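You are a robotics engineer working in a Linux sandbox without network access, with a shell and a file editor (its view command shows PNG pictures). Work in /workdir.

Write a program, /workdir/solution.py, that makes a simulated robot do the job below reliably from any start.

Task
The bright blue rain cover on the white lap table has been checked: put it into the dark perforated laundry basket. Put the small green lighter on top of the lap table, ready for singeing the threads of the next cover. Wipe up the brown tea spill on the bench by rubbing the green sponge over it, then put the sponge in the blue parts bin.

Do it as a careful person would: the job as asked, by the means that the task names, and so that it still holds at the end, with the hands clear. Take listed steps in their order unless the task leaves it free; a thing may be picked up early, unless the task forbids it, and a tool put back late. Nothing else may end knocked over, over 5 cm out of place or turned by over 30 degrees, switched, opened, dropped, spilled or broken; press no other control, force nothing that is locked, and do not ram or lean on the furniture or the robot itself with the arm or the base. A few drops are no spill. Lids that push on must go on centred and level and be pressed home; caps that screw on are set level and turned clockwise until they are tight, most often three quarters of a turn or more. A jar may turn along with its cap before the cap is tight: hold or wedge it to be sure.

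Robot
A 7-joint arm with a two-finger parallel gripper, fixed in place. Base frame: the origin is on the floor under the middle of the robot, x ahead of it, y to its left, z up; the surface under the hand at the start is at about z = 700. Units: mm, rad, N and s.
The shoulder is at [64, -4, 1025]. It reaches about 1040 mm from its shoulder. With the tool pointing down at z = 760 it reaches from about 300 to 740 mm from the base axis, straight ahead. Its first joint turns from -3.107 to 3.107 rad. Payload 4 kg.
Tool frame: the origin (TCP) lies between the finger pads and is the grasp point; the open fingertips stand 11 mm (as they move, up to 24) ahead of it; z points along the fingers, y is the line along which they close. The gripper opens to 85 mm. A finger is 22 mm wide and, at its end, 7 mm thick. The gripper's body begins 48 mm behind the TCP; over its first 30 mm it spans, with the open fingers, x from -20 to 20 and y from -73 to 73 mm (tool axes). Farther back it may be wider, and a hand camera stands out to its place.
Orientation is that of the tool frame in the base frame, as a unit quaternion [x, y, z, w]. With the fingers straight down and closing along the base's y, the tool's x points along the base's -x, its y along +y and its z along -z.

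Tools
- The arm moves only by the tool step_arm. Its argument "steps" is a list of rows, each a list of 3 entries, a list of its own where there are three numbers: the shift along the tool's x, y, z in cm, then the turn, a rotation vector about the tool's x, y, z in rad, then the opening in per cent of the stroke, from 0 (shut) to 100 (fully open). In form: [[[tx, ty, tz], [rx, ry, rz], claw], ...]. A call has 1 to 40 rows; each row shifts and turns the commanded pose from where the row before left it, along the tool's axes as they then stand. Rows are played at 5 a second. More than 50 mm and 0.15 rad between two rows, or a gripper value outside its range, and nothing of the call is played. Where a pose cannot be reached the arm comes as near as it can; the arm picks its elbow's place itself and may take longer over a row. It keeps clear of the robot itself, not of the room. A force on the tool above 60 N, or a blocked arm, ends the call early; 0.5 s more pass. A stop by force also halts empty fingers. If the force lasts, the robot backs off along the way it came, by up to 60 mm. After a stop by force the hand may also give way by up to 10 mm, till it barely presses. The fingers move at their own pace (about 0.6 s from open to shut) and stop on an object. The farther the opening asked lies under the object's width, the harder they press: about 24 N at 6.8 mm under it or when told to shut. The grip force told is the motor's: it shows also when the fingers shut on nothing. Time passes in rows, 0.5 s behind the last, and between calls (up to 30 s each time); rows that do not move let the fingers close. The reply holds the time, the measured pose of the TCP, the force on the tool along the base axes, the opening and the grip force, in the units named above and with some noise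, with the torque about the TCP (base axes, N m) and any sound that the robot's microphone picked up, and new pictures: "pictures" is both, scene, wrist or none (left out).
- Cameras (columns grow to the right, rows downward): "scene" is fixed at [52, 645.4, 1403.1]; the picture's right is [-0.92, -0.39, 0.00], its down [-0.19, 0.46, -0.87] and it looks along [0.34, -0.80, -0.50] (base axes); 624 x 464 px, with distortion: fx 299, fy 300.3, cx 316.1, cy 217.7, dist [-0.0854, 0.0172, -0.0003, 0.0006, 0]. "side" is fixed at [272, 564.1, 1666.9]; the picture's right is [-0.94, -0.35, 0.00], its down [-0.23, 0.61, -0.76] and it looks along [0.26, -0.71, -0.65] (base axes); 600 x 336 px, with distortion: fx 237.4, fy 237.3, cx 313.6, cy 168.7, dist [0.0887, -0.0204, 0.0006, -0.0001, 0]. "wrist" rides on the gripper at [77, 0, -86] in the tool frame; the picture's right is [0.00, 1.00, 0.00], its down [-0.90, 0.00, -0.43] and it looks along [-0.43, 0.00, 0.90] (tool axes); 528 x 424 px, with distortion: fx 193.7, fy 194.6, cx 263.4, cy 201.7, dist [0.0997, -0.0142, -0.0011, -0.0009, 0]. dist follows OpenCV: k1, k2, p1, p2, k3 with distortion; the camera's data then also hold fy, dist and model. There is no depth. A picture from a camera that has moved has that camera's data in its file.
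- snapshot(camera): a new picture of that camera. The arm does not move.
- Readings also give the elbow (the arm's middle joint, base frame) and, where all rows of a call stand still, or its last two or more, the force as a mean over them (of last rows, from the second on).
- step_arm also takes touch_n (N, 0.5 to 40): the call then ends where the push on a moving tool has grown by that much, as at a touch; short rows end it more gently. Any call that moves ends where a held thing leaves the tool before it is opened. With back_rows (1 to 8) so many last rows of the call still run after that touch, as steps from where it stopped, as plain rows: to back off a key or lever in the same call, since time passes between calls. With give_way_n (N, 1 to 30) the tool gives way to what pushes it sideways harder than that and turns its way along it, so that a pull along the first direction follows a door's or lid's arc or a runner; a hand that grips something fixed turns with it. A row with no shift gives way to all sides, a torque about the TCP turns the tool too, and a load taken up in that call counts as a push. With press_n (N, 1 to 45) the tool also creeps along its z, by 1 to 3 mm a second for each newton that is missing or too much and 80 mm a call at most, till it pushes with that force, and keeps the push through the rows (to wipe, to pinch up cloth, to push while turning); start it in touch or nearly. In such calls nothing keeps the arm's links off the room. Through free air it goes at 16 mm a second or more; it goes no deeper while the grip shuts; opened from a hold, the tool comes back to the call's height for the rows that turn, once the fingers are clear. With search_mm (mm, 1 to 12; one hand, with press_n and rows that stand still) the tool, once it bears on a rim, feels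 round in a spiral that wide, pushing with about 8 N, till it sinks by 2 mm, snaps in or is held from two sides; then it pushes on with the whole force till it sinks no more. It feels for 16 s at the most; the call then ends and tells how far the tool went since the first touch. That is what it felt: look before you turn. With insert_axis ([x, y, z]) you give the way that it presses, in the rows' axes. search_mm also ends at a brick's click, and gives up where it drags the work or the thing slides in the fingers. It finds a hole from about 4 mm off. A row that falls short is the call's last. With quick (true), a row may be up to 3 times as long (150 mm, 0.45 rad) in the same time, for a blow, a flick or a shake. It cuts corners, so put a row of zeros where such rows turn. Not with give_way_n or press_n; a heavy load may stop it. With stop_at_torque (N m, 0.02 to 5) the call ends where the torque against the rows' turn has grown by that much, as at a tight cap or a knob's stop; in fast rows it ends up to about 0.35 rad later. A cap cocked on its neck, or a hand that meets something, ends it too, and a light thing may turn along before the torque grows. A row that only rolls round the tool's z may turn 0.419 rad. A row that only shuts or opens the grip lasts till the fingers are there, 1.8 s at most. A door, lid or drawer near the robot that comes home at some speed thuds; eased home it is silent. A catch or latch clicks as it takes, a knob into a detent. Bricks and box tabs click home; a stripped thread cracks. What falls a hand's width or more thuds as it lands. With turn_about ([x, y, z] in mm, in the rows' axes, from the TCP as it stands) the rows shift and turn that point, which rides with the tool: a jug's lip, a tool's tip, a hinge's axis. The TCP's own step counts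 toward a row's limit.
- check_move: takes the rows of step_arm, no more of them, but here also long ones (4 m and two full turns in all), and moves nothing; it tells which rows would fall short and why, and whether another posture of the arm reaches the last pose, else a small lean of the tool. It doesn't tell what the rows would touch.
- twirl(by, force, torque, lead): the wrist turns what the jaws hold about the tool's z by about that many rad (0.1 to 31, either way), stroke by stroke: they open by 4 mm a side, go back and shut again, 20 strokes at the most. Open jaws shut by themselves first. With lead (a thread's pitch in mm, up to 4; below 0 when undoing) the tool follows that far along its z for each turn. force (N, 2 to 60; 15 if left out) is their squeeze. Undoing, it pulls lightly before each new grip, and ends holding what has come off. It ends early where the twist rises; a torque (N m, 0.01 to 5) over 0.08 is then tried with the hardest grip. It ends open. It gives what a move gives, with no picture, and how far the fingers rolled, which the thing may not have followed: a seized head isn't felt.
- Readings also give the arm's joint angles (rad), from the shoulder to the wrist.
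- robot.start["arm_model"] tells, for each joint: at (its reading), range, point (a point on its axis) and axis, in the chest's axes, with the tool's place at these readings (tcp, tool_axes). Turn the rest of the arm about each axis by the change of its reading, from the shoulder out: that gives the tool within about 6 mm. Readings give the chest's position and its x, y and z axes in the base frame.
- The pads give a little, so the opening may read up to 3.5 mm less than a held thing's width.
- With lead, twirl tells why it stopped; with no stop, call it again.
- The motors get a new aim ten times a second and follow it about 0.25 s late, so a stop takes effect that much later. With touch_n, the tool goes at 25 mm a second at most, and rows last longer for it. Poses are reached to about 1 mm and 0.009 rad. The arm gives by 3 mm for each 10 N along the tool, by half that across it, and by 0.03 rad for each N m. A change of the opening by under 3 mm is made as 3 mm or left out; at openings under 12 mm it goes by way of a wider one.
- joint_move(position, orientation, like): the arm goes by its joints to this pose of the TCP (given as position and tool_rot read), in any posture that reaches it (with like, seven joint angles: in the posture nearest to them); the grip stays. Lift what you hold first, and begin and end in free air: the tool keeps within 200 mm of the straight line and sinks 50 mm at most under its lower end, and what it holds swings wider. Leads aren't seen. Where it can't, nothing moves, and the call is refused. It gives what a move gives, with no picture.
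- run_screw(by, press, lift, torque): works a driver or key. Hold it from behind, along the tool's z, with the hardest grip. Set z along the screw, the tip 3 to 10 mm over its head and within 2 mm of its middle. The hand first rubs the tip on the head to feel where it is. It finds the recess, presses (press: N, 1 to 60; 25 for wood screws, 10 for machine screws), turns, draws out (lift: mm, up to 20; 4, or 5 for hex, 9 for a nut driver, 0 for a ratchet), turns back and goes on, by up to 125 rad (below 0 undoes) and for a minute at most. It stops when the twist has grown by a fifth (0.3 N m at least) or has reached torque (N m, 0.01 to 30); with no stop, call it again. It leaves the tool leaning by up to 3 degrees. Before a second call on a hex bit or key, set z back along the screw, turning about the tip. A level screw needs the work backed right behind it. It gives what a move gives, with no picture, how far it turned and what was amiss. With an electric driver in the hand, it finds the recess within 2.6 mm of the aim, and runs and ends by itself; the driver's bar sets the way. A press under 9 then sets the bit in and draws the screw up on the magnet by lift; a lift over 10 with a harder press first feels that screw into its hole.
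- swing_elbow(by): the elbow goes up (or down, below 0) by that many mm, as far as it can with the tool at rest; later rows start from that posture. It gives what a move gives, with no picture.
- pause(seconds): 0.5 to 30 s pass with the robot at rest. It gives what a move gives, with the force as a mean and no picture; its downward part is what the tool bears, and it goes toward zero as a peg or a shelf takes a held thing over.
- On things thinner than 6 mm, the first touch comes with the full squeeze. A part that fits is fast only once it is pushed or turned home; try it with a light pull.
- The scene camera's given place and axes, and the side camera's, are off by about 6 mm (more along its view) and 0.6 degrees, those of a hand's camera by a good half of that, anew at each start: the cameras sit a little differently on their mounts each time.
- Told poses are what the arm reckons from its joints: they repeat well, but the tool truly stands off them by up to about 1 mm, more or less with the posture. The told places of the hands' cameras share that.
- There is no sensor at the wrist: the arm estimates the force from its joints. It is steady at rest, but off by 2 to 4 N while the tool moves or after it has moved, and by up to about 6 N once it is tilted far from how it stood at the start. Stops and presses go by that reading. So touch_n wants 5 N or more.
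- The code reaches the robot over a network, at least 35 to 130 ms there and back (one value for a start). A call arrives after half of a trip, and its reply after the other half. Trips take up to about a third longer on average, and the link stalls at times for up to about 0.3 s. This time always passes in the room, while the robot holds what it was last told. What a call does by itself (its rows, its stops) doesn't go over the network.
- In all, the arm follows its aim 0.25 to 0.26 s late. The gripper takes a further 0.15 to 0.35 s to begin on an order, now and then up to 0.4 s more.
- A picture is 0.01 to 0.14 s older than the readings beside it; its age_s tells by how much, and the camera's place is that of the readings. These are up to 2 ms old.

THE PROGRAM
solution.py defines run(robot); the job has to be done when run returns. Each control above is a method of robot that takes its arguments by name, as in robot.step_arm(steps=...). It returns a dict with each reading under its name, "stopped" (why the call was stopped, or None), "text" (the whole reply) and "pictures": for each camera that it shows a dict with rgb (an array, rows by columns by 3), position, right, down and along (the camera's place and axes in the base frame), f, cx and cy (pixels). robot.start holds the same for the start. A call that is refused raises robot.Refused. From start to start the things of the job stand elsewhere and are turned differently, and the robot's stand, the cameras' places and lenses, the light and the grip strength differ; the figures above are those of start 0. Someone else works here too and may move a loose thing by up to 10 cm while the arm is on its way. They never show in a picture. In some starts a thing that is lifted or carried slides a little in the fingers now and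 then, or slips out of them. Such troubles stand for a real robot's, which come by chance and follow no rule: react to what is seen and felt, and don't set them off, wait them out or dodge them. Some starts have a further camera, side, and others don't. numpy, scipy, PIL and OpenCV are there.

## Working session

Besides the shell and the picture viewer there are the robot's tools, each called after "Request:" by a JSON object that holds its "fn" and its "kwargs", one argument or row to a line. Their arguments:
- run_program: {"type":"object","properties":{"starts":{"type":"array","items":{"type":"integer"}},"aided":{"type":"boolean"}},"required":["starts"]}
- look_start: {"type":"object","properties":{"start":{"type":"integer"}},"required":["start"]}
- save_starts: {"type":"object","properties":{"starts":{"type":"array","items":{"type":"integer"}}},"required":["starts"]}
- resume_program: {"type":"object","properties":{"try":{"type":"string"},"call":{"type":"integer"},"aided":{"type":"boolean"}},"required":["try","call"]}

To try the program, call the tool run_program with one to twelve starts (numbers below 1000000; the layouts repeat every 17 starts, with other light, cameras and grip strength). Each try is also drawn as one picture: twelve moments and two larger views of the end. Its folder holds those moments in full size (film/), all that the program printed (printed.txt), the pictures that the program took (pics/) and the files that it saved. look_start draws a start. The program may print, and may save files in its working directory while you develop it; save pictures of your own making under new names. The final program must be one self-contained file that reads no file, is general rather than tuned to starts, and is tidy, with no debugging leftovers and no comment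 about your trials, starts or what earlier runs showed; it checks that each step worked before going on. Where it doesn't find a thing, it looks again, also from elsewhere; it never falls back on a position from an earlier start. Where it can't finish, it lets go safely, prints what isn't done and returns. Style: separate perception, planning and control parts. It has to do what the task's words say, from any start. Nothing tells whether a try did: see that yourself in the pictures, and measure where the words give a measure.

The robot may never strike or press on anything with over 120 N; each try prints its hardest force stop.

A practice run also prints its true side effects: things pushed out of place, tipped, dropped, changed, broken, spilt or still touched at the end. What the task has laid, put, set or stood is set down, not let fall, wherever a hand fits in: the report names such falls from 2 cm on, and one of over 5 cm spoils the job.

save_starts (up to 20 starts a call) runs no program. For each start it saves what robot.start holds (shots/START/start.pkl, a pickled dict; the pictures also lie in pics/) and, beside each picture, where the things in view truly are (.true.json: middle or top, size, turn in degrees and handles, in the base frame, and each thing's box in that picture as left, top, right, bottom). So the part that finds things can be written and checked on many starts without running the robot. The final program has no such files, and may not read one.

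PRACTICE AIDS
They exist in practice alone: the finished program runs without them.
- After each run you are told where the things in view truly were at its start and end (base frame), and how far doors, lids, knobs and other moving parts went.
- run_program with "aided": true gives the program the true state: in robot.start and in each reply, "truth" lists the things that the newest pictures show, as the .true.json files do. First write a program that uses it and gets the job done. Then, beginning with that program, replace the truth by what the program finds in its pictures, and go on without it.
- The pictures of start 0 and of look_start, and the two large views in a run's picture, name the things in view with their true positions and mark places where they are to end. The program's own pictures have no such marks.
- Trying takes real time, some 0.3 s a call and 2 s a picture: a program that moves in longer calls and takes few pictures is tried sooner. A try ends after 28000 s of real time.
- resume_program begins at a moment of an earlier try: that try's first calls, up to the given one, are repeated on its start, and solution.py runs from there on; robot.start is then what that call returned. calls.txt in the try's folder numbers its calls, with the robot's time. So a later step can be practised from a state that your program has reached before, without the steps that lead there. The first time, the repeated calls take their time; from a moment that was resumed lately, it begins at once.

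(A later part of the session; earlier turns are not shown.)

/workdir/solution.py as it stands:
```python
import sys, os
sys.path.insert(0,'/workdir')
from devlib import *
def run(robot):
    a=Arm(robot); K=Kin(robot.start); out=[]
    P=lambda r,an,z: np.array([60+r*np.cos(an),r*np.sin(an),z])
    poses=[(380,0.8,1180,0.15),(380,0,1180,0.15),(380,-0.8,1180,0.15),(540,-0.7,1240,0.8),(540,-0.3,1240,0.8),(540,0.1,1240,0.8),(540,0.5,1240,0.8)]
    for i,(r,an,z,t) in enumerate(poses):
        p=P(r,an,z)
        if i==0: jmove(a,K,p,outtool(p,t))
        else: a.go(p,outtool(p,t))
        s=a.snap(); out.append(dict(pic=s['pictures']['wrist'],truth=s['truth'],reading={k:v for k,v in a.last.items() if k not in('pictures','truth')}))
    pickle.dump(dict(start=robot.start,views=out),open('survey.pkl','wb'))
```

Request:
{"fn": "run_program", "kwargs": {
  "starts": [17,18,19,20,21,22,23,24,25],
  "aided": true
}}

```text
start 17: the program ran to its end; ended at 21 s after 14 calls; force stops 0; side effects: none; picture: runs/006_start17/film.png
truly, at the start (base frame, mm): bright blue rain cover middle [844.0, 83.0, 960.0], its own corners (two of the hem, then the upper outer ends) [[759.0, 170.0, 967.0], [753.0, 32.0, 959.0], [904.0, -70.0, 971.0], [949.0, 197.0, 959.0]], the middle of its top edge [933.0, 67.0, 953.0], 90% lying open; laundry basket middle [770.0, -615.0, 874.0], turned -90.0 degrees; thread lighter middle [350.0, 143.0, 706.0], turned -124.0 degrees; lap table top top [780.0, -20.0, 950.0], turned -90.0 degrees; scouring sponge middle [330.0, -330.0, 713.0]; parts bin middle [336.0, -597.0, 762.0], turned 11.0 degrees
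truly, at the end (base frame, mm): bright blue rain cover middle [844.0, 83.0, 960.0], its own corners (two of the hem, then the upper outer ends) [[759.0, 170.0, 967.0], [753.0, 32.0, 959.0], [904.0, -70.0, 971.0], [949.0, 197.0, 959.0]], the middle of its top edge [933.0, 67.0, 953.0], 90% lying open; laundry basket middle [770.0, -615.0, 874.0], turned -90.0 degrees; thread lighter middle [350.0, 143.0, 706.0], turned -124.0 degrees; lap table top top [780.0, -20.0, 950.0], turned -90.0 degrees; scouring sponge middle [330.0, -330.0, 713.0]; parts bin middle [336.0, -597.0, 762.0], turned 11.0 degrees
like [ 0.8   0.05  0.    1.39 -0.    1.55  0.  ]
 clock: 8.3 | position: [324.6, 272.8, 1179.9] | tool_rot: [0.918, 0.39, 0.068, -0.028] | force: [-0.1, -0.3, 0.1] | torque: [-0.02, -0.08, 0.03] | gripper_width: 85.0 | gripper_force: 0.2 | joint angles: [0.656, 0.059, -0.154, 1.381, 0.012, 1.555, -0.003] | elbow: [83.1, 10.0, 1445.0] | chest position: [-0.1, 0.1, 1025.0] | chest axes: [[1.0, 0.0, 0.0], [0.0, 1.0, 0.0], [0.0, 0.0, 1.0]]
 t 10.4 pos [440.1, -0.8, 1180.0] err [ 0.1 -0.8  0. ] [ 0.     0.    -0.002] F [1.3, -0.1, -0.6] w 85.0 0.1 q [0.216, 0.047, 0.241, 1.395, -0.016, 1.552, 0.024] stop None
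     ["joints allow a turn about the tool's z of: [2.967, -2.967]"]
 t 12.4 pos [324.6, -273.2, 1179.5] err [-0.1 -0.6 -0.5] [ 0.003 -0.005 -0.003] F [2.1, -0.3, -0.3] w 85.0 0.1 q [-0.216, 0.049, 0.641, 1.401, -0.04, 1.557, 0.054] stop None
     ["joints allow a turn about the tool's z of: [3.142, -2.967]"]
 t 14.4 pos [473.3, -347.5, 1240.5] err [0.3 0.4 0.5] [ 0.004 -0.001 -0.001] F [1.4, -0.1, 0.9] w 85.0 0.1 q [-0.15, -0.005, 0.559, 1.541, -0.01, 0.808, 0.017] stop None
     ["joints allow a turn about the tool's z of: [2.967, -2.967]"]
 t 16.8 pos [575.8, -161.0, 1240.2] err [-0.1 -1.4  0.2] [-0.004  0.001 -0.001] F [1.0, -0.8, 0.2] w 85.0 0.1 q [0.035, 0.0, 0.342, 1.539, -0.002, 0.801, 0.009] stop None
     ["joints allow a turn about the tool's z of: [2.967, -2.967]"]
 t 18.4 pos [597.2, 54.2, 1239.9] err [-0.1  0.3 -0.1] [-0.004 -0.005 -0.004] F [0.9, -0.5, 0.4] w 85.0 0.1 q [0.223, 0.007, 0.126, 1.529, 0.002, 0.808, 0.005] stop None
     ["joints allow a turn about the tool's z of: [2.967, -2.967]"]
 t 20.7 pos [535.0, 258.1, 1240.9] err [ 1.1 -0.8  0.9] [-0.004 -0.001  0.003] F [1.0, -0.1, -0.5] w 85.0 0.0 q [0.41, 0.012, -0.086, 1.524, 0.0, 0.806, 0.002] stop None
     ["joints allow a turn about the tool's z of: [2.967, -2.967]"]

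start 18: the program ran to its end; ended at 23 s after 14 calls; force stops 0; side effects: none; picture: runs/006_start18/film.png
truly, at the start (base frame, mm): bright blue rain cover middle [894.0, 433.0, 960.0], its own corners (two of the hem, then the upper outer ends) [[809.0, 520.0, 967.0], [803.0, 382.0, 959.0], [954.0, 280.0, 971.0], [999.0, 547.0, 959.0]], the middle of its top edge [983.0, 417.0, 953.0], 90% lying open; laundry basket middle [820.0, -265.0, 874.0], turned -90.0 degrees; thread lighter middle [248.0, 181.0, 706.0], turned 103.0 degrees; lap table top top [830.0, 330.0, 950.0], turned -90.0 degrees; scouring sponge middle [380.0, 20.0, 713.0]; parts bin middle [360.0, -147.0, 762.0], turned 98.0 degrees; bottle cap middle [558.0, -58.0, 891.0], turned 110.0 degrees
truly, at the end (base frame, mm): bright blue rain cover middle [894.0, 433.0, 960.0], its own corners (two of the hem, then the upper outer ends) [[809.0, 520.0, 967.0], [803.0, 382.0, 959.0], [954.0, 280.0, 971.0], [999.0, 547.0, 959.0]], the middle of its top edge [983.0, 417.0, 953.0], 90% lying open; laundry basket middle [820.0, -265.0, 874.0], turned -90.0 degrees; thread lighter middle [248.0, 181.0, 706.0], turned 103.0 degrees; lap table top top [830.0, 330.0, 950.0], turned -90.0 degrees; scouring sponge middle [380.0, 20.0, 713.0]; parts bin middle [360.0, -147.0, 762.0], turned 98.0 degrees; lap table middle [852.0, 349.0, 931.0], turned -90.0 degrees
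like [ 0.8   0.05  0.    1.39 -0.    1.55  0.  ]
 clock: 8.5 | position: [324.6, 272.6, 1179.7] | tool_rot: [0.918, 0.389, 0.067, -0.029] | force: [1.4, 0.7, -0.4] | torque: [-0.14, 0.0, 0.08] | gripper_width: 85.2 | gripper_force: 0.0 | joint angles: [0.682, 0.058, -0.124, 1.382, 0.007, 1.553, -0.003] | elbow: [82.1, 10.9, 1445.0] | chest position: [0.0, -0.1, 1024.9] | chest axes: [[1.0, 0.0, 0.0], [0.0, 1.0, 0.0], [0.0, 0.0, 1.0]]
 t 11.3 pos [440.3, 1.0, 1180.2] err [0.3 1.  0.2] [-0.004  0.    -0.002] F [-1.1, 0.2, -0.3] w 85.2 0.1 q [0.248, 0.047, 0.264, 1.393, -0.012, 1.553, 0.017] stop None
     ["joints allow a turn about the tool's z of: [2.967, -2.967]"]
 t 13.3 pos [325.2, -272.8, 1180.5] err [ 0.5 -0.2  0.5] [ 0.001 -0.003  0.002] F [0.7, 0.5, -1.8] w 85.2 0.0 q [-0.187, 0.047, 0.665, 1.4, -0.038, 1.559, 0.047] stop None
     ["joints allow a turn about the tool's z of: [3.142, -2.967]"]
 t 15.9 pos [473.0, -348.5, 1240.2] err [-0.  -0.6  0.2] [-0.004 -0.005 -0.002] F [-0.9, 2.5, -2.2] w 85.2 0.1 q [-0.124, -0.003, 0.581, 1.539, 0.002, 0.81, 0.003] stop None
     ["joints allow a turn about the tool's z of: [2.967, -2.967]"]
 t 18.3 pos [575.5, -160.8, 1240.6] err [-0.4 -1.2  0.6] [0.002 0.002 0.002] F [-0.1, 1.2, -2.8] w 85.2 0.0 q [0.056, -0.002, 0.368, 1.539, -0.014, 0.801, 0.016] stop None
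     ["joints allow a turn about the tool's z of: [2.967, -2.967]"]
 t 20.1 pos [597.5, 53.8, 1240.3] err [ 0.2 -0.1  0.3] [-0.002 -0.004  0.002] F [-1.2, 1.2, 0.2] w 85.2 0.1 q [0.243, 0.007, 0.148, 1.527, -0.007, 0.812, 0.007] stop None
     ["joints allow a turn about the tool's z of: [2.967, -2.967]"]
 t 22.5 pos [534.9, 258.4, 1240.7] err [ 1.  -0.5  0.7] [-0.003 -0.001  0.001] F [0.3, 0.6, 0.3] w 85.2 0.1 q [0.431, 0.014, -0.066, 1.52, 0.002, 0.81, 0.002] stop None
     ["joints allow a turn about the tool's z of: [2.967, -2.967]"]

start 19: the program ran to its end; ended at 21 s after 14 calls; force stops 0; side effects: none; picture: runs/006_start19/film.png
truly, at the start (base frame, mm): bright blue rain cover middle [844.0, 183.0, 960.0], its own corners (two of the hem, then the upper outer ends) [[759.0, 269.0, 967.0], [753.0, 132.0, 959.0], [904.0, 30.0, 971.0], [949.0, 297.0, 959.0]], the middle of its top edge [933.0, 167.0, 953.0], 90% lying open; laundry basket middle [770.0, -515.0, 874.0], turned -90.0 degrees; thread lighter middle [323.0, 367.0, 706.0], turned -77.0 degrees; lap table top top [780.0, 80.0, 950.0], turned -90.0 degrees; scouring sponge middle [330.0, -230.0, 713.0]; parts bin middle [317.0, -449.0, 762.0], turned -41.0 degrees
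truly, at the end (base frame, mm): bright blue rain cover middle [844.0, 183.0, 960.0], its own corners (two of the hem, then the upper outer ends) [[759.0, 269.0, 967.0], [753.0, 132.0, 959.0], [904.0, 30.0, 971.0], [949.0, 297.0, 959.0]], the middle of its top edge [933.0, 167.0, 953.0], 90% lying open; laundry basket middle [770.0, -515.0, 874.0], turned -90.0 degrees; thread lighter middle [323.0, 367.0, 706.0], turned -77.0 degrees; lap table top top [780.0, 80.0, 950.0], turned -90.0 degrees; scouring sponge middle [330.0, -230.0, 713.0]; parts bin middle [317.0, -449.0, 762.0], turned -41.0 degrees; lap table middle [802.0, 99.0, 931.0], turned -90.0 degrees
like [ 0.8   0.05  0.    1.39 -0.    1.55  0.  ]
 clock: 8.2 | position: [324.3, 272.6, 1180.5] | tool_rot: [0.918, 0.389, 0.069, -0.028] | force: [0.3, -1.0, 1.2] | torque: [-0.07, 0.1, -0.22] | gripper_width: 85.2 | gripper_force: 0.1 | joint angles: [0.691, 0.056, -0.115, 1.384, 0.009, 1.553, -0.003] | elbow: [81.0, 10.0, 1445.1] | chest position: [-0.1, -0.2, 1024.9] | chest axes: [[1.0, 0.0, 0.0], [0.0, 1.0, 0.0], [0.0, 0.0, 1.0]]
 t 10.5 pos [439.9, -0.4, 1180.1] err [-0.1 -0.4  0.1] [-0.    -0.002  0.002] F [-0.3, 0.7, -0.1] w 85.2 0.2 q [0.251, 0.047, 0.276, 1.395, -0.016, 1.553, 0.019] stop None
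     ["joints allow a turn about the tool's z of: [2.967, -2.967]"]
 t 12.8 pos [324.3, -273.1, 1180.2] err [-0.4 -0.5  0.2] [-0.    -0.002 -0.003] F [0.7, 0.9, 0.8] w 85.2 0.0 q [-0.18, 0.045, 0.672, 1.403, -0.035, 1.555, 0.052] stop None
     ["joints allow a turn about the tool's z of: [3.142, -2.967]"]
 t 14.7 pos [473.0, -348.2, 1241.2] err [-0.  -0.3  1.2] [-0.005 -0.002  0.001] F [-0.7, 1.9, -0.8] w 85.2 0.1 q [-0.115, -0.005, 0.588, 1.538, 0.007, 0.81, -0.002] stop None
     ["joints allow a turn about the tool's z of: [2.967, -2.967]"]
 t 17.1 pos [575.4, -160.5, 1240.1] err [-0.5 -0.9  0.1] [-0.001  0.002  0.003] F [-1.6, 0.8, -0.3] w 85.2 0.1 q [0.065, -0.003, 0.374, 1.543, -0.007, 0.799, 0.01] stop None
     ["joints allow a turn about the tool's z of: [2.967, -2.967]"]
 t 18.9 pos [597.0, 53.9, 1239.8] err [-0.3 -0.  -0.2] [ 0.002  0.    -0.001] F [-0.9, 0.4, 0.8] w 85.2 0.0 q [0.25, 0.003, 0.155, 1.534, -0.007, 0.803, 0.009] stop None
     ["joints allow a turn about the tool's z of: [2.967, -2.967]"]
 t 21.3 pos [534.8, 258.6, 1240.3] err [ 0.9 -0.3  0.3] [-0.003  0.001 -0.002] F [-1.4, -1.6, 2.1] w 85.2 0.1 q [0.436, 0.01, -0.061, 1.527, 0.0, 0.801, 0.003] stop None
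     ["joints allow a turn about the tool's z of: [2.967, -2.967]"]

start 20: the program ran to its end; ended at 22 s after 14 calls; force stops 0; side effects: none; picture: runs/006_start20/film.png
truly, at the start (base frame, mm): bright blue rain cover middle [844.0, 83.0, 960.0], its own corners (two of the hem, then the upper outer ends) [[759.0, 169.0, 967.0], [753.0, 32.0, 959.0], [904.0, -70.0, 971.0], [949.0, 197.0, 959.0]], the middle of its top edge [933.0, 67.0, 953.0], 90% lying open; laundry basket middle [770.0, -615.0, 874.0], turned -90.0 degrees; thread lighter middle [345.0, -48.0, 706.0], turned -87.0 degrees; lap table top top [780.0, -20.0, 950.0], turned -90.0 degrees; scouring sponge middle [330.0, -330.0, 713.0]; parts bin middle [296.0, -549.0, 762.0], turned 31.0 degrees; bottle cap middle [508.0, -408.0, 891.0], turned 110.0 degrees
truly, at the end (base frame, mm): bright blue rain cover middle [844.0, 83.0, 960.0], its own corners (two of the hem, then the upper outer ends) [[759.0, 169.0, 967.0], [753.0, 32.0, 959.0], [904.0, -70.0, 971.0], [949.0, 197.0, 959.0]], the middle of its top edge [933.0, 67.0, 953.0], 90% lying open; laundry basket middle [770.0, -615.0, 874.0], turned -90.0 degrees; thread lighter middle [345.0, -48.0, 706.0], turned -87.0 degrees; lap table top top [780.0, -20.0, 950.0], turned -90.0 degrees; scouring sponge middle [330.0, -330.0, 713.0]; parts bin middle [296.0, -549.0, 762.0], turned 31.0 degrees
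like [ 0.8   0.05  0.    1.39 -0.    1.55  0.  ]
 clock: 7.1 | position: [324.4, 272.3, 1180.3] | tool_rot: [0.919, 0.386, 0.069, -0.029] | force: [1.0, -1.0, -1.5] | torque: [0.13, 0.17, 0.11] | gripper_width: 85.0 | gripper_force: 0.1 | joint angles: [0.621, 0.058, -0.19, 1.382, 0.014, 1.553, -0.014] | elbow: [81.9, 8.9, 1444.9] | chest position: [0.1, -0.0, 1024.9] | chest axes: [[1.0, 0.0, 0.0], [0.0, 1.0, 0.0], [0.0, 0.0, 1.0]]
 t 9.9 pos [439.5, 1.2, 1179.6] err [-0.5  1.2 -0.4] [ 0.002  0.002 -0.002] F [-0.4, 0.2, -1.8] w 85.0 0.0 q [0.188, 0.045, 0.204, 1.396, -0.012, 1.55, 0.014] stop None
     ["joints allow a turn about the tool's z of: [2.967, -2.967]"]
 t 12.7 pos [325.2, -272.7, 1180.3] err [ 0.5 -0.1  0.3] [ 0.     0.004 -0.003] F [-0.4, -0.1, -0.4] w 85.0 0.1 q [-0.237, 0.04, 0.604, 1.407, -0.03, 1.548, 0.04] stop None
     ["joints allow a turn about the tool's z of: [3.142, -2.967]"]
 t 15.3 pos [473.2, -348.1, 1240.3] err [ 0.2 -0.2  0.3] [-0.006 -0.002 -0.   ] F [0.7, 0.5, -0.4] w 85.0 0.0 q [-0.176, -0.003, 0.525, 1.539, 0.007, 0.808, 0.0] stop None
     ["joints allow a turn about the tool's z of: [2.967, -2.967]"]
 t 17.8 pos [575.7, -160.5, 1239.9] err [-0.2 -0.9 -0.1] [-0.     0.    -0.004] F [0.7, 0.1, -1.2] w 85.0 0.0 q [0.007, 0.0, 0.318, 1.538, -0.01, 0.803, 0.017] stop None
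     ["joints allow a turn about the tool's z of: [2.967, -2.967]"]
 t 19.4 pos [596.7, 53.8, 1240.4] err [-0.6 -0.1  0.4] [-0.003 -0.002  0.001] F [0.9, -1.1, -1.3] w 85.0 0.1 q [0.199, 0.007, 0.101, 1.529, 0.002, 0.808, -0.002] stop None
     ["joints allow a turn about the tool's z of: [2.967, -2.967]"]
 t 21.8 pos [534.2, 257.9, 1240.3] err [ 0.3 -1.   0.3] [ 0.002 -0.     0.003] F [1.1, -1.6, -2.4] w 85.0 0.0 q [0.386, 0.012, -0.106, 1.525, -0.009, 0.806, 0.009] stop None
     ["joints allow a turn about the tool's z of: [2.967, -2.967]"]

start 21: the program ran to its end; ended at 22 s after 14 calls; force stops 0; side effects: none; picture: runs/006_start21/film.png
truly, at the start (base frame, mm): bright blue rain cover middle [844.0, 383.0, 960.0], its own corners (two of the hem, then the upper outer ends) [[759.0, 469.0, 967.0], [753.0, 332.0, 959.0], [904.0, 230.0, 971.0], [949.0, 497.0, 959.0]], the middle of its top edge [933.0, 367.0, 953.0], 90% lying open; laundry basket middle [770.0, -315.0, 874.0], turned -90.0 degrees; thread lighter middle [323.0, 552.0, 706.0], turned -80.0 degrees; lap table top top [780.0, 280.0, 950.0], turned -90.0 degrees; scouring sponge middle [330.0, -30.0, 713.0]; parts bin middle [347.0, -303.0, 762.0], turned -165.0 degrees; bottle cap middle [508.0, -108.0, 891.0], turned 110.0 degrees
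truly, at the end (base frame, mm): bright blue rain cover middle [844.0, 383.0, 960.0], its own corners (two of the hem, then the upper outer ends) [[759.0, 469.0, 967.0], [753.0, 332.0, 959.0], [904.0, 230.0, 971.0], [949.0, 497.0, 959.0]], the middle of its top edge [933.0, 367.0, 953.0], 90% lying open; laundry basket middle [770.0, -315.0, 874.0], turned -90.0 degrees; thread lighter middle [323.0, 552.0, 706.0], turned -80.0 degrees; lap table top top [780.0, 280.0, 950.0], turned -90.0 degrees; scouring sponge middle [330.0, -30.0, 713.0]; parts bin middle [347.0, -303.0, 762.0], turned -165.0 degrees; lap table middle [802.0, 299.0, 931.0], turned -90.0 degrees
like [ 0.8   0.05  0.    1.39 -0.    1.55  0.  ]
 clock: 8.2 | position: [324.9, 272.8, 1180.3] | tool_rot: [0.918, 0.39, 0.069, -0.029] | force: [-1.0, 0.8, 0.5] | torque: [-0.15, -0.14, 0.03] | gripper_width: 85.1 | gripper_force: 0.0 | joint angles: [0.874, 0.051, 0.086, 1.389, -0.005, 1.552, 0.012] | elbow: [77.9, 13.0, 1444.9] | chest position: [0.0, -0.0, 1024.7] | chest axes: [[1.0, 0.0, 0.0], [0.0, 1.0, 0.0], [0.0, 0.0, 1.0]]
 t 11.0 pos [439.7, 0.6, 1180.0] err [-0.3  0.6  0. ] [-0.002  0.002 -0.006] F [-0.1, 1.7, -0.1] w 85.1 0.0 q [0.428, 0.042, 0.459, 1.403, -0.023, 1.55, 0.033] stop None
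     ["joints allow a turn about the tool's z of: [2.967, -2.967]"]
 t 13.2 pos [324.5, -272.2, 1179.8] err [-0.2  0.4 -0.2] [ 0.    -0.    -0.001] F [-0.1, 1.4, -0.9] w 85.1 0.2 q [-0.014, 0.044, 0.848, 1.41, -0.042, 1.552, 0.056] stop None
     ["joints allow a turn about the tool's z of: [3.142, -2.967]"]
 t 15.8 pos [472.8, -348.0, 1240.7] err [-0.2 -0.1  0.7] [-0.003  0.001  0.004] F [-0.6, 3.2, 0.8] w 85.1 0.0 q [0.051, -0.016, 0.749, 1.55, 0.014, 0.801, -0.005] stop None
     ["joints allow a turn about the tool's z of: [2.967, -2.967]"]
 t 18.2 pos [575.4, -160.2, 1240.0] err [-0.5 -0.6  0. ] [-0.003  0.002  0.004] F [-1.1, 3.8, 1.0] w 85.1 0.0 q [0.22, -0.009, 0.524, 1.548, 0.002, 0.798, 0.002] stop None
     ["joints allow a turn about the tool's z of: [2.967, -2.967]"]
 t 19.8 pos [597.5, 54.0, 1240.2] err [0.2 0.1 0.2] [-0.004 -0.002 -0.002] F [-0.5, 3.6, -0.5] w 85.1 0.1 q [0.394, 0.002, 0.297, 1.536, 0.002, 0.806, 0.003] stop None
     ["joints allow a turn about the tool's z of: [2.967, -2.967]"]
 t 22.3 pos [534.7, 258.5, 1241.1] err [ 0.8 -0.4  1.1] [-0.002 -0.003 -0.001] F [-1.4, 3.5, -0.2] w 85.1 0.1 q [0.569, 0.009, 0.075, 1.525, -0.005, 0.81, 0.009] stop None
     ["joints allow a turn about the tool's z of: [2.967, -2.967]"]

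start 22: the program ran to its end; ended at 22 s after 14 calls; force stops 0; side effects: none; picture: runs/006_start22/film.png
truly, at the start (base frame, mm): bright blue rain cover middle [844.0, 183.0, 960.0], its own corners (two of the hem, then the upper outer ends) [[759.0, 269.0, 967.0], [753.0, 132.0, 959.0], [904.0, 30.0, 971.0], [949.0, 297.0, 959.0]], the middle of its top edge [933.0, 167.0, 953.0], 90% lying open; laundry basket middle [770.0, -515.0, 874.0], turned -90.0 degrees; thread lighter middle [322.0, 266.0, 706.0], turned -13.0 degrees; lap table top top [780.0, 80.0, 950.0], turned -90.0 degrees; scouring sponge middle [330.0, -230.0, 713.0]; parts bin middle [288.0, -398.0, 762.0], turned -119.0 degrees
truly, at the end (base frame, mm): bright blue rain cover middle [844.0, 183.0, 960.0], its own corners (two of the hem, then the upper outer ends) [[759.0, 269.0, 967.0], [753.0, 132.0, 959.0], [904.0, 30.0, 971.0], [949.0, 297.0, 959.0]], the middle of its top edge [933.0, 167.0, 953.0], 90% lying open; laundry basket middle [770.0, -515.0, 874.0], turned -90.0 degrees; thread lighter middle [322.0, 266.0, 706.0], turned -13.0 degrees; lap table top top [780.0, 80.0, 950.0], turned -90.0 degrees; scouring sponge middle [330.0, -230.0, 713.0]; parts bin middle [288.0, -398.0, 762.0], turned -119.0 degrees; lap table middle [802.0, 99.0, 931.0], turned -90.0 degrees
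like [ 0.8   0.05  0.    1.39 -0.    1.55  0.  ]
 clock: 8.6 | position: [325.2, 272.6, 1180.2] | tool_rot: [0.918, 0.388, 0.07, -0.031] | force: [-0.6, -2.0, 0.7] | torque: [0.19, -0.12, 0.11] | gripper_width: 85.1 | gripper_force: 0.1 | joint angles: [0.803, 0.051, 0.009, 1.389, -0.002, 1.548, 0.005] | elbow: [78.9, 11.9, 1445.0] | chest position: [-0.1, 0.1, 1024.7] | chest axes: [[1.0, 0.0, 0.0], [0.0, 1.0, 0.0], [0.0, 0.0, 1.0]]
 t 10.9 pos [439.6, -0.7, 1179.6] err [-0.4 -0.7 -0.4] [ 0.006 -0.004 -0.002] F [-1.4, -1.1, 0.1] w 85.1 0.0 q [0.354, 0.045, 0.393, 1.398, -0.028, 1.555, 0.038] stop None
     ["joints allow a turn about the tool's z of: [2.967, -2.967]"]
 t 13.2 pos [324.1, -273.5, 1180.6] err [-0.6 -0.9  0.6] [ 0.002 -0.003 -0.003] F [0.3, 1.0, -2.0] w 85.1 0.0 q [-0.084, 0.049, 0.784, 1.401, -0.045, 1.559, 0.063] stop None
     ["joints allow a turn about the tool's z of: [3.142, -2.967]"]
 t 15.3 pos [473.1, -347.4, 1240.6] err [0.1 0.5 0.6] [-0.    -0.008 -0.003] F [1.9, 0.7, -1.1] w 85.1 0.0 q [-0.017, -0.007, 0.688, 1.538, -0.002, 0.817, 0.01] stop None
     ["joints allow a turn about the tool's z of: [2.967, -2.967]"]
 t 17.1 pos [576.6, -159.9, 1239.8] err [ 0.7 -0.3 -0.2] [-0.001 -0.002  0.002] F [0.0, -1.4, -2.4] w 85.1 0.0 q [0.161, -0.002, 0.466, 1.539, -0.002, 0.806, 0.003] stop None
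     ["joints allow a turn about the tool's z of: [2.967, -2.967]"]
 t 19.7 pos [597.5, 52.3, 1240.1] err [ 0.2 -1.6  0.1] [-0.001  0.     0.004] F [-0.5, -0.7, -1.3] w 85.1 0.0 q [0.335, 0.002, 0.244, 1.536, -0.01, 0.803, 0.01] stop None
     ["joints allow a turn about the tool's z of: [2.967, -2.967]"]
 t 21.5 pos [533.8, 258.8, 1240.0] err [-0.1 -0.1  0. ] [-0.001  0.003 -0.001] F [0.1, -1.3, -0.8] w 85.1 0.1 q [0.518, 0.007, 0.023, 1.534, -0.003, 0.798, 0.007] stop None
     ["joints allow a turn about the tool's z of: [2.967, -2.967]"]

start 23: the program ran to its end; ended at 23 s after 14 calls; force stops 0; side effects: none; picture: runs/006_start23/film.png
truly, at the start (base frame, mm): bright blue rain cover middle [844.0, 183.0, 960.0], its own corners (two of the hem, then the upper outer ends) [[759.0, 269.0, 967.0], [753.0, 132.0, 959.0], [904.0, 30.0, 971.0], [949.0, 297.0, 959.0]], the middle of its top edge [933.0, 167.0, 953.0], 90% lying open; laundry basket middle [770.0, -515.0, 874.0], turned -90.0 degrees; thread lighter middle [441.0, 208.0, 706.0], turned -85.0 degrees; lap table top top [780.0, 80.0, 950.0], turned -90.0 degrees; scouring sponge middle [330.0, -230.0, 713.0]; parts bin middle [312.0, -400.0, 762.0], turned 71.0 degrees
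truly, at the end (base frame, mm): bright blue rain cover middle [844.0, 183.0, 960.0], its own corners (two of the hem, then the upper outer ends) [[759.0, 269.0, 967.0], [753.0, 132.0, 959.0], [904.0, 30.0, 971.0], [949.0, 297.0, 959.0]], the middle of its top edge [933.0, 167.0, 953.0], 90% lying open; laundry basket middle [770.0, -515.0, 874.0], turned -90.0 degrees; thread lighter middle [441.0, 208.0, 706.0], turned -85.0 degrees; lap table top top [780.0, 80.0, 950.0], turned -90.0 degrees; scouring sponge middle [330.0, -230.0, 713.0]; parts bin middle [312.0, -400.0, 762.0], turned 71.0 degrees; lap table middle [802.0, 99.0, 931.0], turned -90.0 degrees
like [ 0.8   0.05  0.    1.39 -0.    1.55  0.  ]
 clock: 8.3 | position: [324.1, 272.7, 1179.5] | tool_rot: [0.918, 0.389, 0.07, -0.028] | force: [0.7, -2.8, 1.6] | torque: [0.38, 0.08, 0.24] | gripper_width: 85.2 | gripper_force: 0.1 | joint angles: [0.834, 0.049, 0.037, 1.391, 0.002, 1.55, 0.003] | elbow: [78.1, 12.0, 1445.0] | chest position: [0.2, 0.1, 1024.7] | chest axes: [[1.0, 0.0, 0.0], [0.0, 1.0, 0.0], [0.0, 0.0, 1.0]]
 t 11.4 pos [439.7, -0.1, 1180.1] err [-0.3 -0.1  0.1] [ 0.002  0.002 -0.002] F [-0.2, -3.5, -1.5] w 85.2 0.2 q [0.386, 0.042, 0.419, 1.401, -0.024, 1.55, 0.031] stop None
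     ["joints allow a turn about the tool's z of: [2.967, -2.967]"]
 t 14.3 pos [325.7, -272.3, 1180.6] err [1.  0.3 0.6] [ 0.002 -0.003 -0.003] F [-0.6, -2.2, 0.0] w 85.2 0.0 q [-0.056, 0.051, 0.808, 1.401, -0.047, 1.559, 0.059] stop None
     ["joints allow a turn about the tool's z of: [3.142, -2.967]"]
 t 16.5 pos [474.0, -347.5, 1240.3] err [1.  0.4 0.3] [ 0.004 -0.001 -0.002] F [-1.7, -1.9, -2.6] w 85.2 0.0 q [0.009, -0.01, 0.714, 1.545, -0.003, 0.805, 0.01] stop None
     ["joints allow a turn about the tool's z of: [2.967, -2.967]"]
 t 19.1 pos [575.4, -160.4, 1240.1] err [-0.5 -0.8  0.1] [ 0.002 -0.001  0.006] F [-4.1, -3.0, -1.6] w 85.2 0.0 q [0.182, -0.005, 0.492, 1.543, -0.012, 0.805, 0.012] stop None
     ["joints allow a turn about the tool's z of: [2.967, -2.967]"]
 t 20.9 pos [597.1, 54.3, 1240.3] err [-0.2  0.4  0.3] [-0.002 -0.002 -0.003] F [-1.7, -1.6, -1.7] w 85.2 0.0 q [0.36, 0.003, 0.264, 1.534, -0.003, 0.808, 0.007] stop None
     ["joints allow a turn about the tool's z of: [2.967, -2.967]"]
 t 23.1 pos [533.1, 259.4, 1240.1] err [-0.8  0.5  0.1] [-0.001 -0.001 -0.003] F [-1.7, -4.9, -2.5] w 85.2 0.1 q [0.541, 0.007, 0.042, 1.531, 0.0, 0.805, 0.003] stop None
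     ["joints allow a turn about the tool's z of: [2.967, -2.967]"]

start 24: the program ran to its end; ended at 22 s after 14 calls; force stops 0; side effects: none; picture: runs/006_start24/film.png
truly, at the start (base frame, mm): bright blue rain cover middle [844.0, 283.0, 960.0], its own corners (two of the hem, then the upper outer ends) [[759.0, 369.0, 967.0], [753.0, 232.0, 959.0], [904.0, 130.0, 971.0], [949.0, 397.0, 959.0]], the middle of its top edge [933.0, 267.0, 953.0], 90% lying open; laundry basket middle [770.0, -415.0, 874.0], turned -90.0 degrees; thread lighter middle [280.0, 294.0, 706.0], turned 154.0 degrees; lap table top top [780.0, 180.0, 950.0], turned -90.0 degrees; scouring sponge middle [330.0, -130.0, 713.0]; parts bin middle [265.0, -280.0, 762.0], turned 26.0 degrees; bottle cap middle [508.0, -208.0, 891.0], turned 110.0 degrees
truly, at the end (base frame, mm): bright blue rain cover middle [844.0, 283.0, 960.0], its own corners (two of the hem, then the upper outer ends) [[759.0, 369.0, 967.0], [753.0, 232.0, 959.0], [904.0, 130.0, 971.0], [949.0, 397.0, 959.0]], the middle of its top edge [933.0, 267.0, 953.0], 90% lying open; laundry basket middle [770.0, -415.0, 874.0], turned -90.0 degrees; thread lighter middle [280.0, 294.0, 706.0], turned 154.0 degrees; lap table top top [780.0, 180.0, 950.0], turned -90.0 degrees; scouring sponge middle [330.0, -130.0, 713.0]; parts bin middle [265.0, -280.0, 762.0], turned 26.0 degrees; lap table middle [802.0, 199.0, 931.0], turned -90.0 degrees
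like [ 0.8   0.05  0.    1.39 -0.    1.55  0.  ]
 clock: 8.4 | position: [324.4, 272.0, 1180.0] | tool_rot: [0.918, 0.39, 0.069, -0.03] | force: [1.0, -0.3, 1.8] | torque: [0.04, -0.02, 0.18] | gripper_width: 85.2 | gripper_force: 0.0 | joint angles: [0.848, 0.051, 0.059, 1.391, -0.007, 1.552, 0.014] | elbow: [78.1, 12.1, 1445.0] | chest position: [-0.1, -0.0, 1024.6] | chest axes: [[1.0, 0.0, 0.0], [0.0, 1.0, 0.0], [0.0, 0.0, 1.0]]
 t 11.3 pos [439.7, 1.0, 1179.7] err [-0.3  1.  -0.3] [ 0.002 -0.004 -0.004] F [-1.3, 0.4, 0.2] w 85.2 0.1 q [0.403, 0.047, 0.436, 1.398, -0.026, 1.555, 0.033] stop None
     ["joints allow a turn about the tool's z of: [2.967, -2.967]"]
 t 13.5 pos [324.4, -272.4, 1180.4] err [-0.3  0.2  0.4] [ 0.004 -0.002 -0.003] F [-1.0, -0.1, -0.5] w 85.2 0.0 q [-0.04, 0.047, 0.826, 1.405, -0.047, 1.557, 0.063] stop None
     ["joints allow a turn about the tool's z of: [3.142, -2.967]"]
 t 16.2 pos [473.1, -348.1, 1240.3] err [ 0.1 -0.2  0.3] [0.005 0.003 0.   ] F [-0.9, 0.7, 1.4] w 85.2 0.1 q [0.024, -0.014, 0.73, 1.55, -0.002, 0.799, 0.01] stop None
     ["joints allow a turn about the tool's z of: [2.967, -2.967]"]
 t 17.9 pos [577.1, -158.9, 1239.8] err [ 1.2  0.7 -0.2] [-0.008 -0.001 -0.001] F [-1.6, 0.6, 0.4] w 85.2 0.1 q [0.202, -0.002, 0.499, 1.539, 0.014, 0.805, -0.01] stop None
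     ["joints allow a turn about the tool's z of: [2.967, -2.967]"]
 t 20.4 pos [597.7, 53.5, 1240.6] err [ 0.4 -0.4  0.6] [-0.003 -0.    -0.001] F [-0.4, 0.7, 1.3] w 85.2 0.1 q [0.372, 0.002, 0.279, 1.534, -0.005, 0.805, 0.009] stop None
     ["joints allow a turn about the tool's z of: [2.967, -2.967]"]
 t 22.1 pos [533.6, 258.4, 1240.4] err [-0.3 -0.5  0.4] [ 0.     0.001 -0.003] F [0.4, -0.3, 0.9] w 85.2 0.1 q [0.552, 0.007, 0.056, 1.532, -0.005, 0.803, 0.01] stop None
     ["joints allow a turn about the tool's z of: [2.967, -2.967]"]

start 25: the program ran to its end; ended at 22 s after 14 calls; force stops 0; side effects: none; picture: runs/006_start25/film.png
truly, at the start (base frame, mm): bright blue rain cover middle [844.0, 283.0, 960.0], its own corners (two of the hem, then the upper outer ends) [[759.0, 369.0, 967.0], [753.0, 232.0, 959.0], [904.0, 130.0, 971.0], [949.0, 397.0, 959.0]], the middle of its top edge [933.0, 267.0, 953.0], 90% lying open; laundry basket middle [770.0, -415.0, 874.0], turned -90.0 degrees; thread lighter middle [201.0, 403.0, 706.0], turned -105.0 degrees; lap table top top [780.0, 180.0, 950.0], turned -90.0 degrees; scouring sponge middle [330.0, -130.0, 713.0]; parts bin middle [278.0, -324.0, 762.0], turned 60.0 degrees; bottle cap middle [508.0, -208.0, 891.0], turned 110.0 degrees
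truly, at the end (base frame, mm): bright blue rain cover middle [844.0, 283.0, 960.0], its own corners (two of the hem, then the upper outer ends) [[759.0, 369.0, 967.0], [753.0, 232.0, 959.0], [904.0, 130.0, 971.0], [949.0, 397.0, 959.0]], the middle of its top edge [933.0, 267.0, 953.0], 90% lying open; laundry basket middle [770.0, -415.0, 874.0], turned -90.0 degrees; thread lighter middle [201.0, 403.0, 706.0], turned -105.0 degrees; lap table top top [780.0, 180.0, 950.0], turned -90.0 degrees; scouring sponge middle [330.0, -130.0, 713.0]; parts bin middle [278.0, -324.0, 762.0], turned 60.0 degrees; lap table middle [802.0, 199.0, 931.0], turned -90.0 degrees
like [ 0.8   0.05  0.    1.39 -0.    1.55  0.  ]
 clock: 7.9 | position: [324.3, 272.7, 1180.4] | tool_rot: [0.919, 0.388, 0.068, -0.028] | force: [0.0, -1.6, 0.0] | torque: [0.1, -0.06, 0.05] | gripper_width: 85.2 | gripper_force: 0.0 | joint angles: [0.813, 0.054, 0.016, 1.386, 0.002, 1.555, 0.002] | elbow: [79.0, 13.0, 1445.1] | chest position: [-0.0, 0.0, 1024.8] | chest axes: [[1.0, 0.0, 0.0], [0.0, 1.0, 0.0], [0.0, 0.0, 1.0]]
 t 10.8 pos [439.9, 0.8, 1180.1] err [-0.1  0.8  0.1] [ 0.     0.    -0.004] F [-0.8, -0.6, 0.3] w 85.2 0.0 q [0.368, 0.044, 0.396, 1.4, -0.021, 1.552, 0.03] stop None
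     ["joints allow a turn about the tool's z of: [2.967, -2.967]"]
 t 13.0 pos [325.1, -273.0, 1180.5] err [ 0.4 -0.4  0.5] [-0.    -0.002 -0.003] F [-1.0, -1.1, 0.9] w 85.2 0.1 q [-0.073, 0.049, 0.789, 1.403, -0.044, 1.557, 0.059] stop None
     ["joints allow a turn about the tool's z of: [3.142, -2.967]"]
 t 15.6 pos [472.9, -347.8, 1239.8] err [-0.1  0.1 -0.2] [0.006 0.001 0.001] F [-1.4, -0.2, -0.5] w 85.2 0.0 q [-0.01, -0.012, 0.696, 1.552, -0.005, 0.799, 0.012] stop None
     ["joints allow a turn about the tool's z of: [2.967, -2.967]"]
 t 18.0 pos [576.0, -160.9, 1240.9] err [ 0.1 -1.3  0.9] [ 0.001 -0.002 -0.001] F [-0.1, -1.8, -2.0] w 85.2 0.2 q [0.166, -0.002, 0.475, 1.538, -0.009, 0.808, 0.016] stop None
     ["joints allow a turn about the tool's z of: [2.967, -2.967]"]
 t 19.6 pos [596.9, 54.0, 1240.7] err [-0.4  0.1  0.7] [-0.004 -0.    -0.004] F [-1.0, -2.6, -1.4] w 85.2 0.2 q [0.346, 0.002, 0.248, 1.536, 0.002, 0.805, 0.005] stop None
     ["joints allow a turn about the tool's z of: [2.967, -2.967]"]
 t 22.0 pos [533.9, 258.7, 1240.4] err [ 0.  -0.2  0.4] [0.003 0.002 0.001] F [3.0, -3.0, -2.5] w 85.2 0.0 q [0.524, 0.007, 0.031, 1.532, -0.01, 0.801, 0.012] stop None
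     ["joints allow a turn about the tool's z of: [2.967, -2.967]"]
```

```bash
cd /workdir; sed -i 's/^def run(robot):/def run(robot):\n    sys.stdout=open("log.txt","w")/' solution.py; cp solution.py collect.py
```

```text
(no output)
```

Request:
{"fn": "run_program", "kwargs": {
  "starts": [26,27,28,29,30,31,32,33],
  "aided": true
}}

```text
start 26: the program ran to its end; ended at 22 s after 14 calls; force stops 0; side effects: none; picture: runs/007_start26/film.png
truly, at the start (base frame, mm): bright blue rain cover middle [844.0, 383.0, 960.0], its own corners (two of the hem, then the upper outer ends) [[759.0, 469.0, 967.0], [753.0, 332.0, 959.0], [904.0, 230.0, 971.0], [949.0, 497.0, 959.0]], the middle of its top edge [933.0, 367.0, 953.0], 90% lying open; laundry basket middle [770.0, -315.0, 874.0], turned -90.0 degrees; thread lighter middle [266.0, 266.0, 706.0], turned 10.0 degrees; lap table top top [780.0, 280.0, 950.0], turned -90.0 degrees; scouring sponge middle [330.0, -30.0, 713.0]; parts bin middle [272.0, -251.0, 762.0], turned 154.0 degrees
truly, at the end (base frame, mm): bright blue rain cover middle [844.0, 383.0, 960.0], its own corners (two of the hem, then the upper outer ends) [[759.0, 469.0, 967.0], [753.0, 332.0, 959.0], [904.0, 230.0, 971.0], [949.0, 497.0, 959.0]], the middle of its top edge [933.0, 367.0, 953.0], 90% lying open; laundry basket middle [770.0, -315.0, 874.0], turned -90.0 degrees; thread lighter middle [266.0, 266.0, 706.0], turned 10.0 degrees; lap table top top [780.0, 280.0, 950.0], turned -90.0 degrees; scouring sponge middle [330.0, -30.0, 713.0]; parts bin middle [272.0, -251.0, 762.0], turned 154.0 degrees; lap table middle [802.0, 299.0, 931.0], turned -90.0 degrees

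start 27: the program ran to its end; ended at 23 s after 14 calls; force stops 0; side effects: none; picture: runs/007_start27/film.png
truly, at the start (base frame, mm): bright blue rain cover middle [844.0, 383.0, 960.0], its own corners (two of the hem, then the upper outer ends) [[759.0, 469.0, 967.0], [753.0, 332.0, 959.0], [904.0, 230.0, 971.0], [949.0, 497.0, 959.0]], the middle of its top edge [933.0, 367.0, 953.0], 90% lying open; laundry basket middle [770.0, -315.0, 874.0], turned -90.0 degrees; thread lighter middle [395.0, 383.0, 706.0], turned -176.0 degrees; lap table top top [780.0, 280.0, 950.0], turned -90.0 degrees; scouring sponge middle [330.0, -30.0, 713.0]; parts bin middle [315.0, -284.0, 762.0], turned -136.0 degrees
truly, at the end (base frame, mm): bright blue rain cover middle [844.0, 383.0, 960.0], its own corners (two of the hem, then the upper outer ends) [[759.0, 469.0, 967.0], [753.0, 332.0, 959.0], [904.0, 230.0, 971.0], [949.0, 497.0, 959.0]], the middle of its top edge [933.0, 367.0, 953.0], 90% lying open; laundry basket middle [770.0, -315.0, 874.0], turned -90.0 degrees; thread lighter middle [395.0, 383.0, 706.0], turned -176.0 degrees; lap table top top [780.0, 280.0, 950.0], turned -90.0 degrees; scouring sponge middle [330.0, -30.0, 713.0]; parts bin middle [315.0, -284.0, 762.0], turned -136.0 degrees; lap table middle [802.0, 299.0, 931.0], turned -90.0 degrees

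start 28: the program ran to its end; ended at 22 s after 14 calls; force stops 0; side effects: none; picture: runs/007_start28/film.png
truly, at the start (base frame, mm): bright blue rain cover middle [844.0, 183.0, 960.0], its own corners (two of the hem, then the upper outer ends) [[759.0, 270.0, 967.0], [753.0, 132.0, 959.0], [904.0, 30.0, 971.0], [949.0, 297.0, 959.0]], the middle of its top edge [933.0, 167.0, 953.0], 90% lying open; laundry basket middle [770.0, -515.0, 874.0], turned -90.0 degrees; thread lighter middle [382.0, 71.0, 706.0], turned -162.0 degrees; lap table top top [780.0, 80.0, 950.0], turned -90.0 degrees; scouring sponge middle [330.0, -230.0, 713.0]; parts bin middle [294.0, -475.0, 762.0], turned 65.0 degrees; bottle cap middle [508.0, -308.0, 891.0], turned 110.0 degrees
truly, at the end (base frame, mm): bright blue rain cover middle [844.0, 183.0, 960.0], its own corners (two of the hem, then the upper outer ends) [[759.0, 270.0, 967.0], [753.0, 132.0, 959.0], [904.0, 30.0, 971.0], [949.0, 297.0, 959.0]], the middle of its top edge [933.0, 167.0, 953.0], 90% lying open; laundry basket middle [770.0, -515.0, 874.0], turned -90.0 degrees; thread lighter middle [382.0, 71.0, 706.0], turned -162.0 degrees; lap table top top [780.0, 80.0, 950.0], turned -90.0 degrees; scouring sponge middle [330.0, -230.0, 713.0]; parts bin middle [294.0, -475.0, 762.0], turned 65.0 degrees; lap table middle [802.0, 99.0, 931.0], turned -90.0 degrees

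start 29: the program ran to its end; ended at 22 s after 14 calls; force stops 0; side effects: none; picture: runs/007_start29/film.png
truly, at the start (base frame, mm): bright blue rain cover middle [844.0, 333.0, 960.0], its own corners (two of the hem, then the upper outer ends) [[759.0, 419.0, 967.0], [753.0, 282.0, 959.0], [904.0, 180.0, 971.0], [949.0, 447.0, 959.0]], the middle of its top edge [933.0, 317.0, 953.0], 90% lying open; laundry basket middle [770.0, -365.0, 874.0], turned -90.0 degrees; thread lighter middle [361.0, 354.0, 706.0], turned -179.0 degrees; lap table top top [780.0, 230.0, 950.0], turned -90.0 degrees; scouring sponge middle [330.0, -80.0, 713.0]; parts bin middle [323.0, -339.0, 762.0], turned -5.0 degrees
truly, at the end (base frame, mm): bright blue rain cover middle [844.0, 333.0, 960.0], its own corners (two of the hem, then the upper outer ends) [[759.0, 419.0, 967.0], [753.0, 282.0, 959.0], [904.0, 180.0, 971.0], [949.0, 447.0, 959.0]], the middle of its top edge [933.0, 317.0, 953.0], 90% lying open; laundry basket middle [770.0, -365.0, 874.0], turned -90.0 degrees; thread lighter middle [361.0, 354.0, 706.0], turned -179.0 degrees; lap table top top [780.0, 230.0, 950.0], turned -90.0 degrees; scouring sponge middle [330.0, -80.0, 713.0]; parts bin middle [323.0, -339.0, 762.0], turned -5.0 degrees; lap table middle [802.0, 249.0, 931.0], turned -90.0 degrees

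start 30: the program ran to its end; ended at 22 s after 14 calls; force stops 0; side effects: none; picture: runs/007_start30/film.png
truly, at the start (base frame, mm): bright blue rain cover middle [844.0, 333.0, 960.0], its own corners (two of the hem, then the upper outer ends) [[759.0, 419.0, 967.0], [753.0, 282.0, 959.0], [904.0, 180.0, 971.0], [949.0, 447.0, 959.0]], the middle of its top edge [933.0, 317.0, 953.0], 90% lying open; laundry basket middle [770.0, -365.0, 874.0], turned -90.0 degrees; thread lighter middle [241.0, 260.0, 706.0], turned -18.0 degrees; lap table top top [780.0, 230.0, 950.0], turned -90.0 degrees; scouring sponge middle [330.0, -80.0, 713.0]; parts bin middle [338.0, -350.0, 762.0], turned -168.0 degrees
truly, at the end (base frame, mm): bright blue rain cover middle [844.0, 333.0, 960.0], its own corners (two of the hem, then the upper outer ends) [[759.0, 419.0, 967.0], [753.0, 282.0, 959.0], [904.0, 180.0, 971.0], [949.0, 447.0, 959.0]], the middle of its top edge [933.0, 317.0, 953.0], 90% lying open; laundry basket middle [770.0, -365.0, 874.0], turned -90.0 degrees; thread lighter middle [241.0, 260.0, 706.0], turned -18.0 degrees; lap table top top [780.0, 230.0, 950.0], turned -90.0 degrees; scouring sponge middle [330.0, -80.0, 713.0]; parts bin middle [338.0, -350.0, 762.0], turned -168.0 degrees; lap table middle [802.0, 249.0, 931.0], turned -90.0 degrees

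start 31: the program ran to its end; ended at 22 s after 14 calls; force stops 0; side effects: none; picture: runs/007_start31/film.png
truly, at the start (base frame, mm): bright blue rain cover middle [844.0, 183.0, 960.0], its own corners (two of the hem, then the upper outer ends) [[759.0, 269.0, 967.0], [753.0, 132.0, 959.0], [904.0, 30.0, 971.0], [949.0, 297.0, 959.0]], the middle of its top edge [933.0, 167.0, 953.0], 90% lying open; laundry basket middle [770.0, -515.0, 874.0], turned -90.0 degrees; thread lighter middle [324.0, 89.0, 706.0], turned 161.0 degrees; lap table top top [780.0, 80.0, 950.0], turned -90.0 degrees; scouring sponge middle [330.0, -230.0, 713.0]; parts bin middle [311.0, -425.0, 762.0], turned 112.0 degrees
truly, at the end (base frame, mm): bright blue rain cover middle [844.0, 183.0, 960.0], its own corners (two of the hem, then the upper outer ends) [[759.0, 269.0, 967.0], [753.0, 132.0, 959.0], [904.0, 30.0, 971.0], [949.0, 297.0, 959.0]], the middle of its top edge [933.0, 167.0, 953.0], 90% lying open; laundry basket middle [770.0, -515.0, 874.0], turned -90.0 degrees; thread lighter middle [324.0, 89.0, 706.0], turned 161.0 degrees; lap table top top [780.0, 80.0, 950.0], turned -90.0 degrees; scouring sponge middle [330.0, -230.0, 713.0]; parts bin middle [311.0, -425.0, 762.0], turned 112.0 degrees; lap table middle [802.0, 99.0, 931.0], turned -90.0 degrees

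start 32: the program ran to its end; ended at 23 s after 14 calls; force stops 0; side effects: none; picture: runs/007_start32/film.png
truly, at the start (base frame, mm): bright blue rain cover middle [844.0, 433.0, 960.0], its own corners (two of the hem, then the upper outer ends) [[759.0, 519.0, 967.0], [753.0, 382.0, 959.0], [904.0, 280.0, 971.0], [949.0, 547.0, 959.0]], the middle of its top edge [933.0, 417.0, 953.0], 90% lying open; laundry basket middle [770.0, -265.0, 874.0], turned -90.0 degrees; thread lighter middle [324.0, 336.0, 706.0], turned -81.0 degrees; lap table top top [780.0, 330.0, 950.0], turned -90.0 degrees; scouring sponge middle [330.0, 20.0, 713.0]; parts bin middle [280.0, -206.0, 762.0], turned 166.0 degrees; bottle cap middle [508.0, -58.0, 891.0], turned 110.0 degrees
truly, at the end (base frame, mm): bright blue rain cover middle [844.0, 433.0, 960.0], its own corners (two of the hem, then the upper outer ends) [[759.0, 519.0, 967.0], [753.0, 382.0, 959.0], [904.0, 280.0, 971.0], [949.0, 547.0, 959.0]], the middle of its top edge [933.0, 417.0, 953.0], 90% lying open; laundry basket middle [770.0, -265.0, 874.0], turned -90.0 degrees; thread lighter middle [324.0, 336.0, 706.0], turned -81.0 degrees; lap table top top [780.0, 330.0, 950.0], turned -90.0 degrees; scouring sponge middle [330.0, 20.0, 713.0]; parts bin middle [280.0, -206.0, 762.0], turned 166.0 degrees; lap table middle [802.0, 349.0, 931.0], turned -90.0 degrees

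start 33: the program ran to its end; ended at 22 s after 14 calls; force stops 0; side effects: none; picture: runs/007_start33/film.png
truly, at the start (base frame, mm): bright blue rain cover middle [894.0, 233.0, 960.0], its own corners (two of the hem, then the upper outer ends) [[809.0, 320.0, 967.0], [803.0, 182.0, 959.0], [954.0, 80.0, 971.0], [999.0, 347.0, 959.0]], the middle of its top edge [983.0, 217.0, 953.0], 90% lying open; laundry basket middle [820.0, -465.0, 874.0], turned -90.0 degrees; thread lighter middle [260.0, 282.0, 706.0], turned 178.0 degrees; lap table top top [830.0, 130.0, 950.0], turned -90.0 degrees; scouring sponge middle [380.0, -180.0, 713.0]; parts bin middle [340.0, -397.0, 762.0], turned -165.0 degrees
truly, at the end (base frame, mm): bright blue rain cover middle [894.0, 233.0, 960.0], its own corners (two of the hem, then the upper outer ends) [[809.0, 320.0, 967.0], [803.0, 182.0, 959.0], [954.0, 80.0, 971.0], [999.0, 347.0, 959.0]], the middle of its top edge [983.0, 217.0, 953.0], 90% lying open; laundry basket middle [820.0, -465.0, 874.0], turned -90.0 degrees; thread lighter middle [260.0, 282.0, 706.0], turned 178.0 degrees; lap table top top [830.0, 130.0, 950.0], turned -90.0 degrees; scouring sponge middle [380.0, -180.0, 713.0]; parts bin middle [340.0, -397.0, 762.0], turned -165.0 degrees
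```

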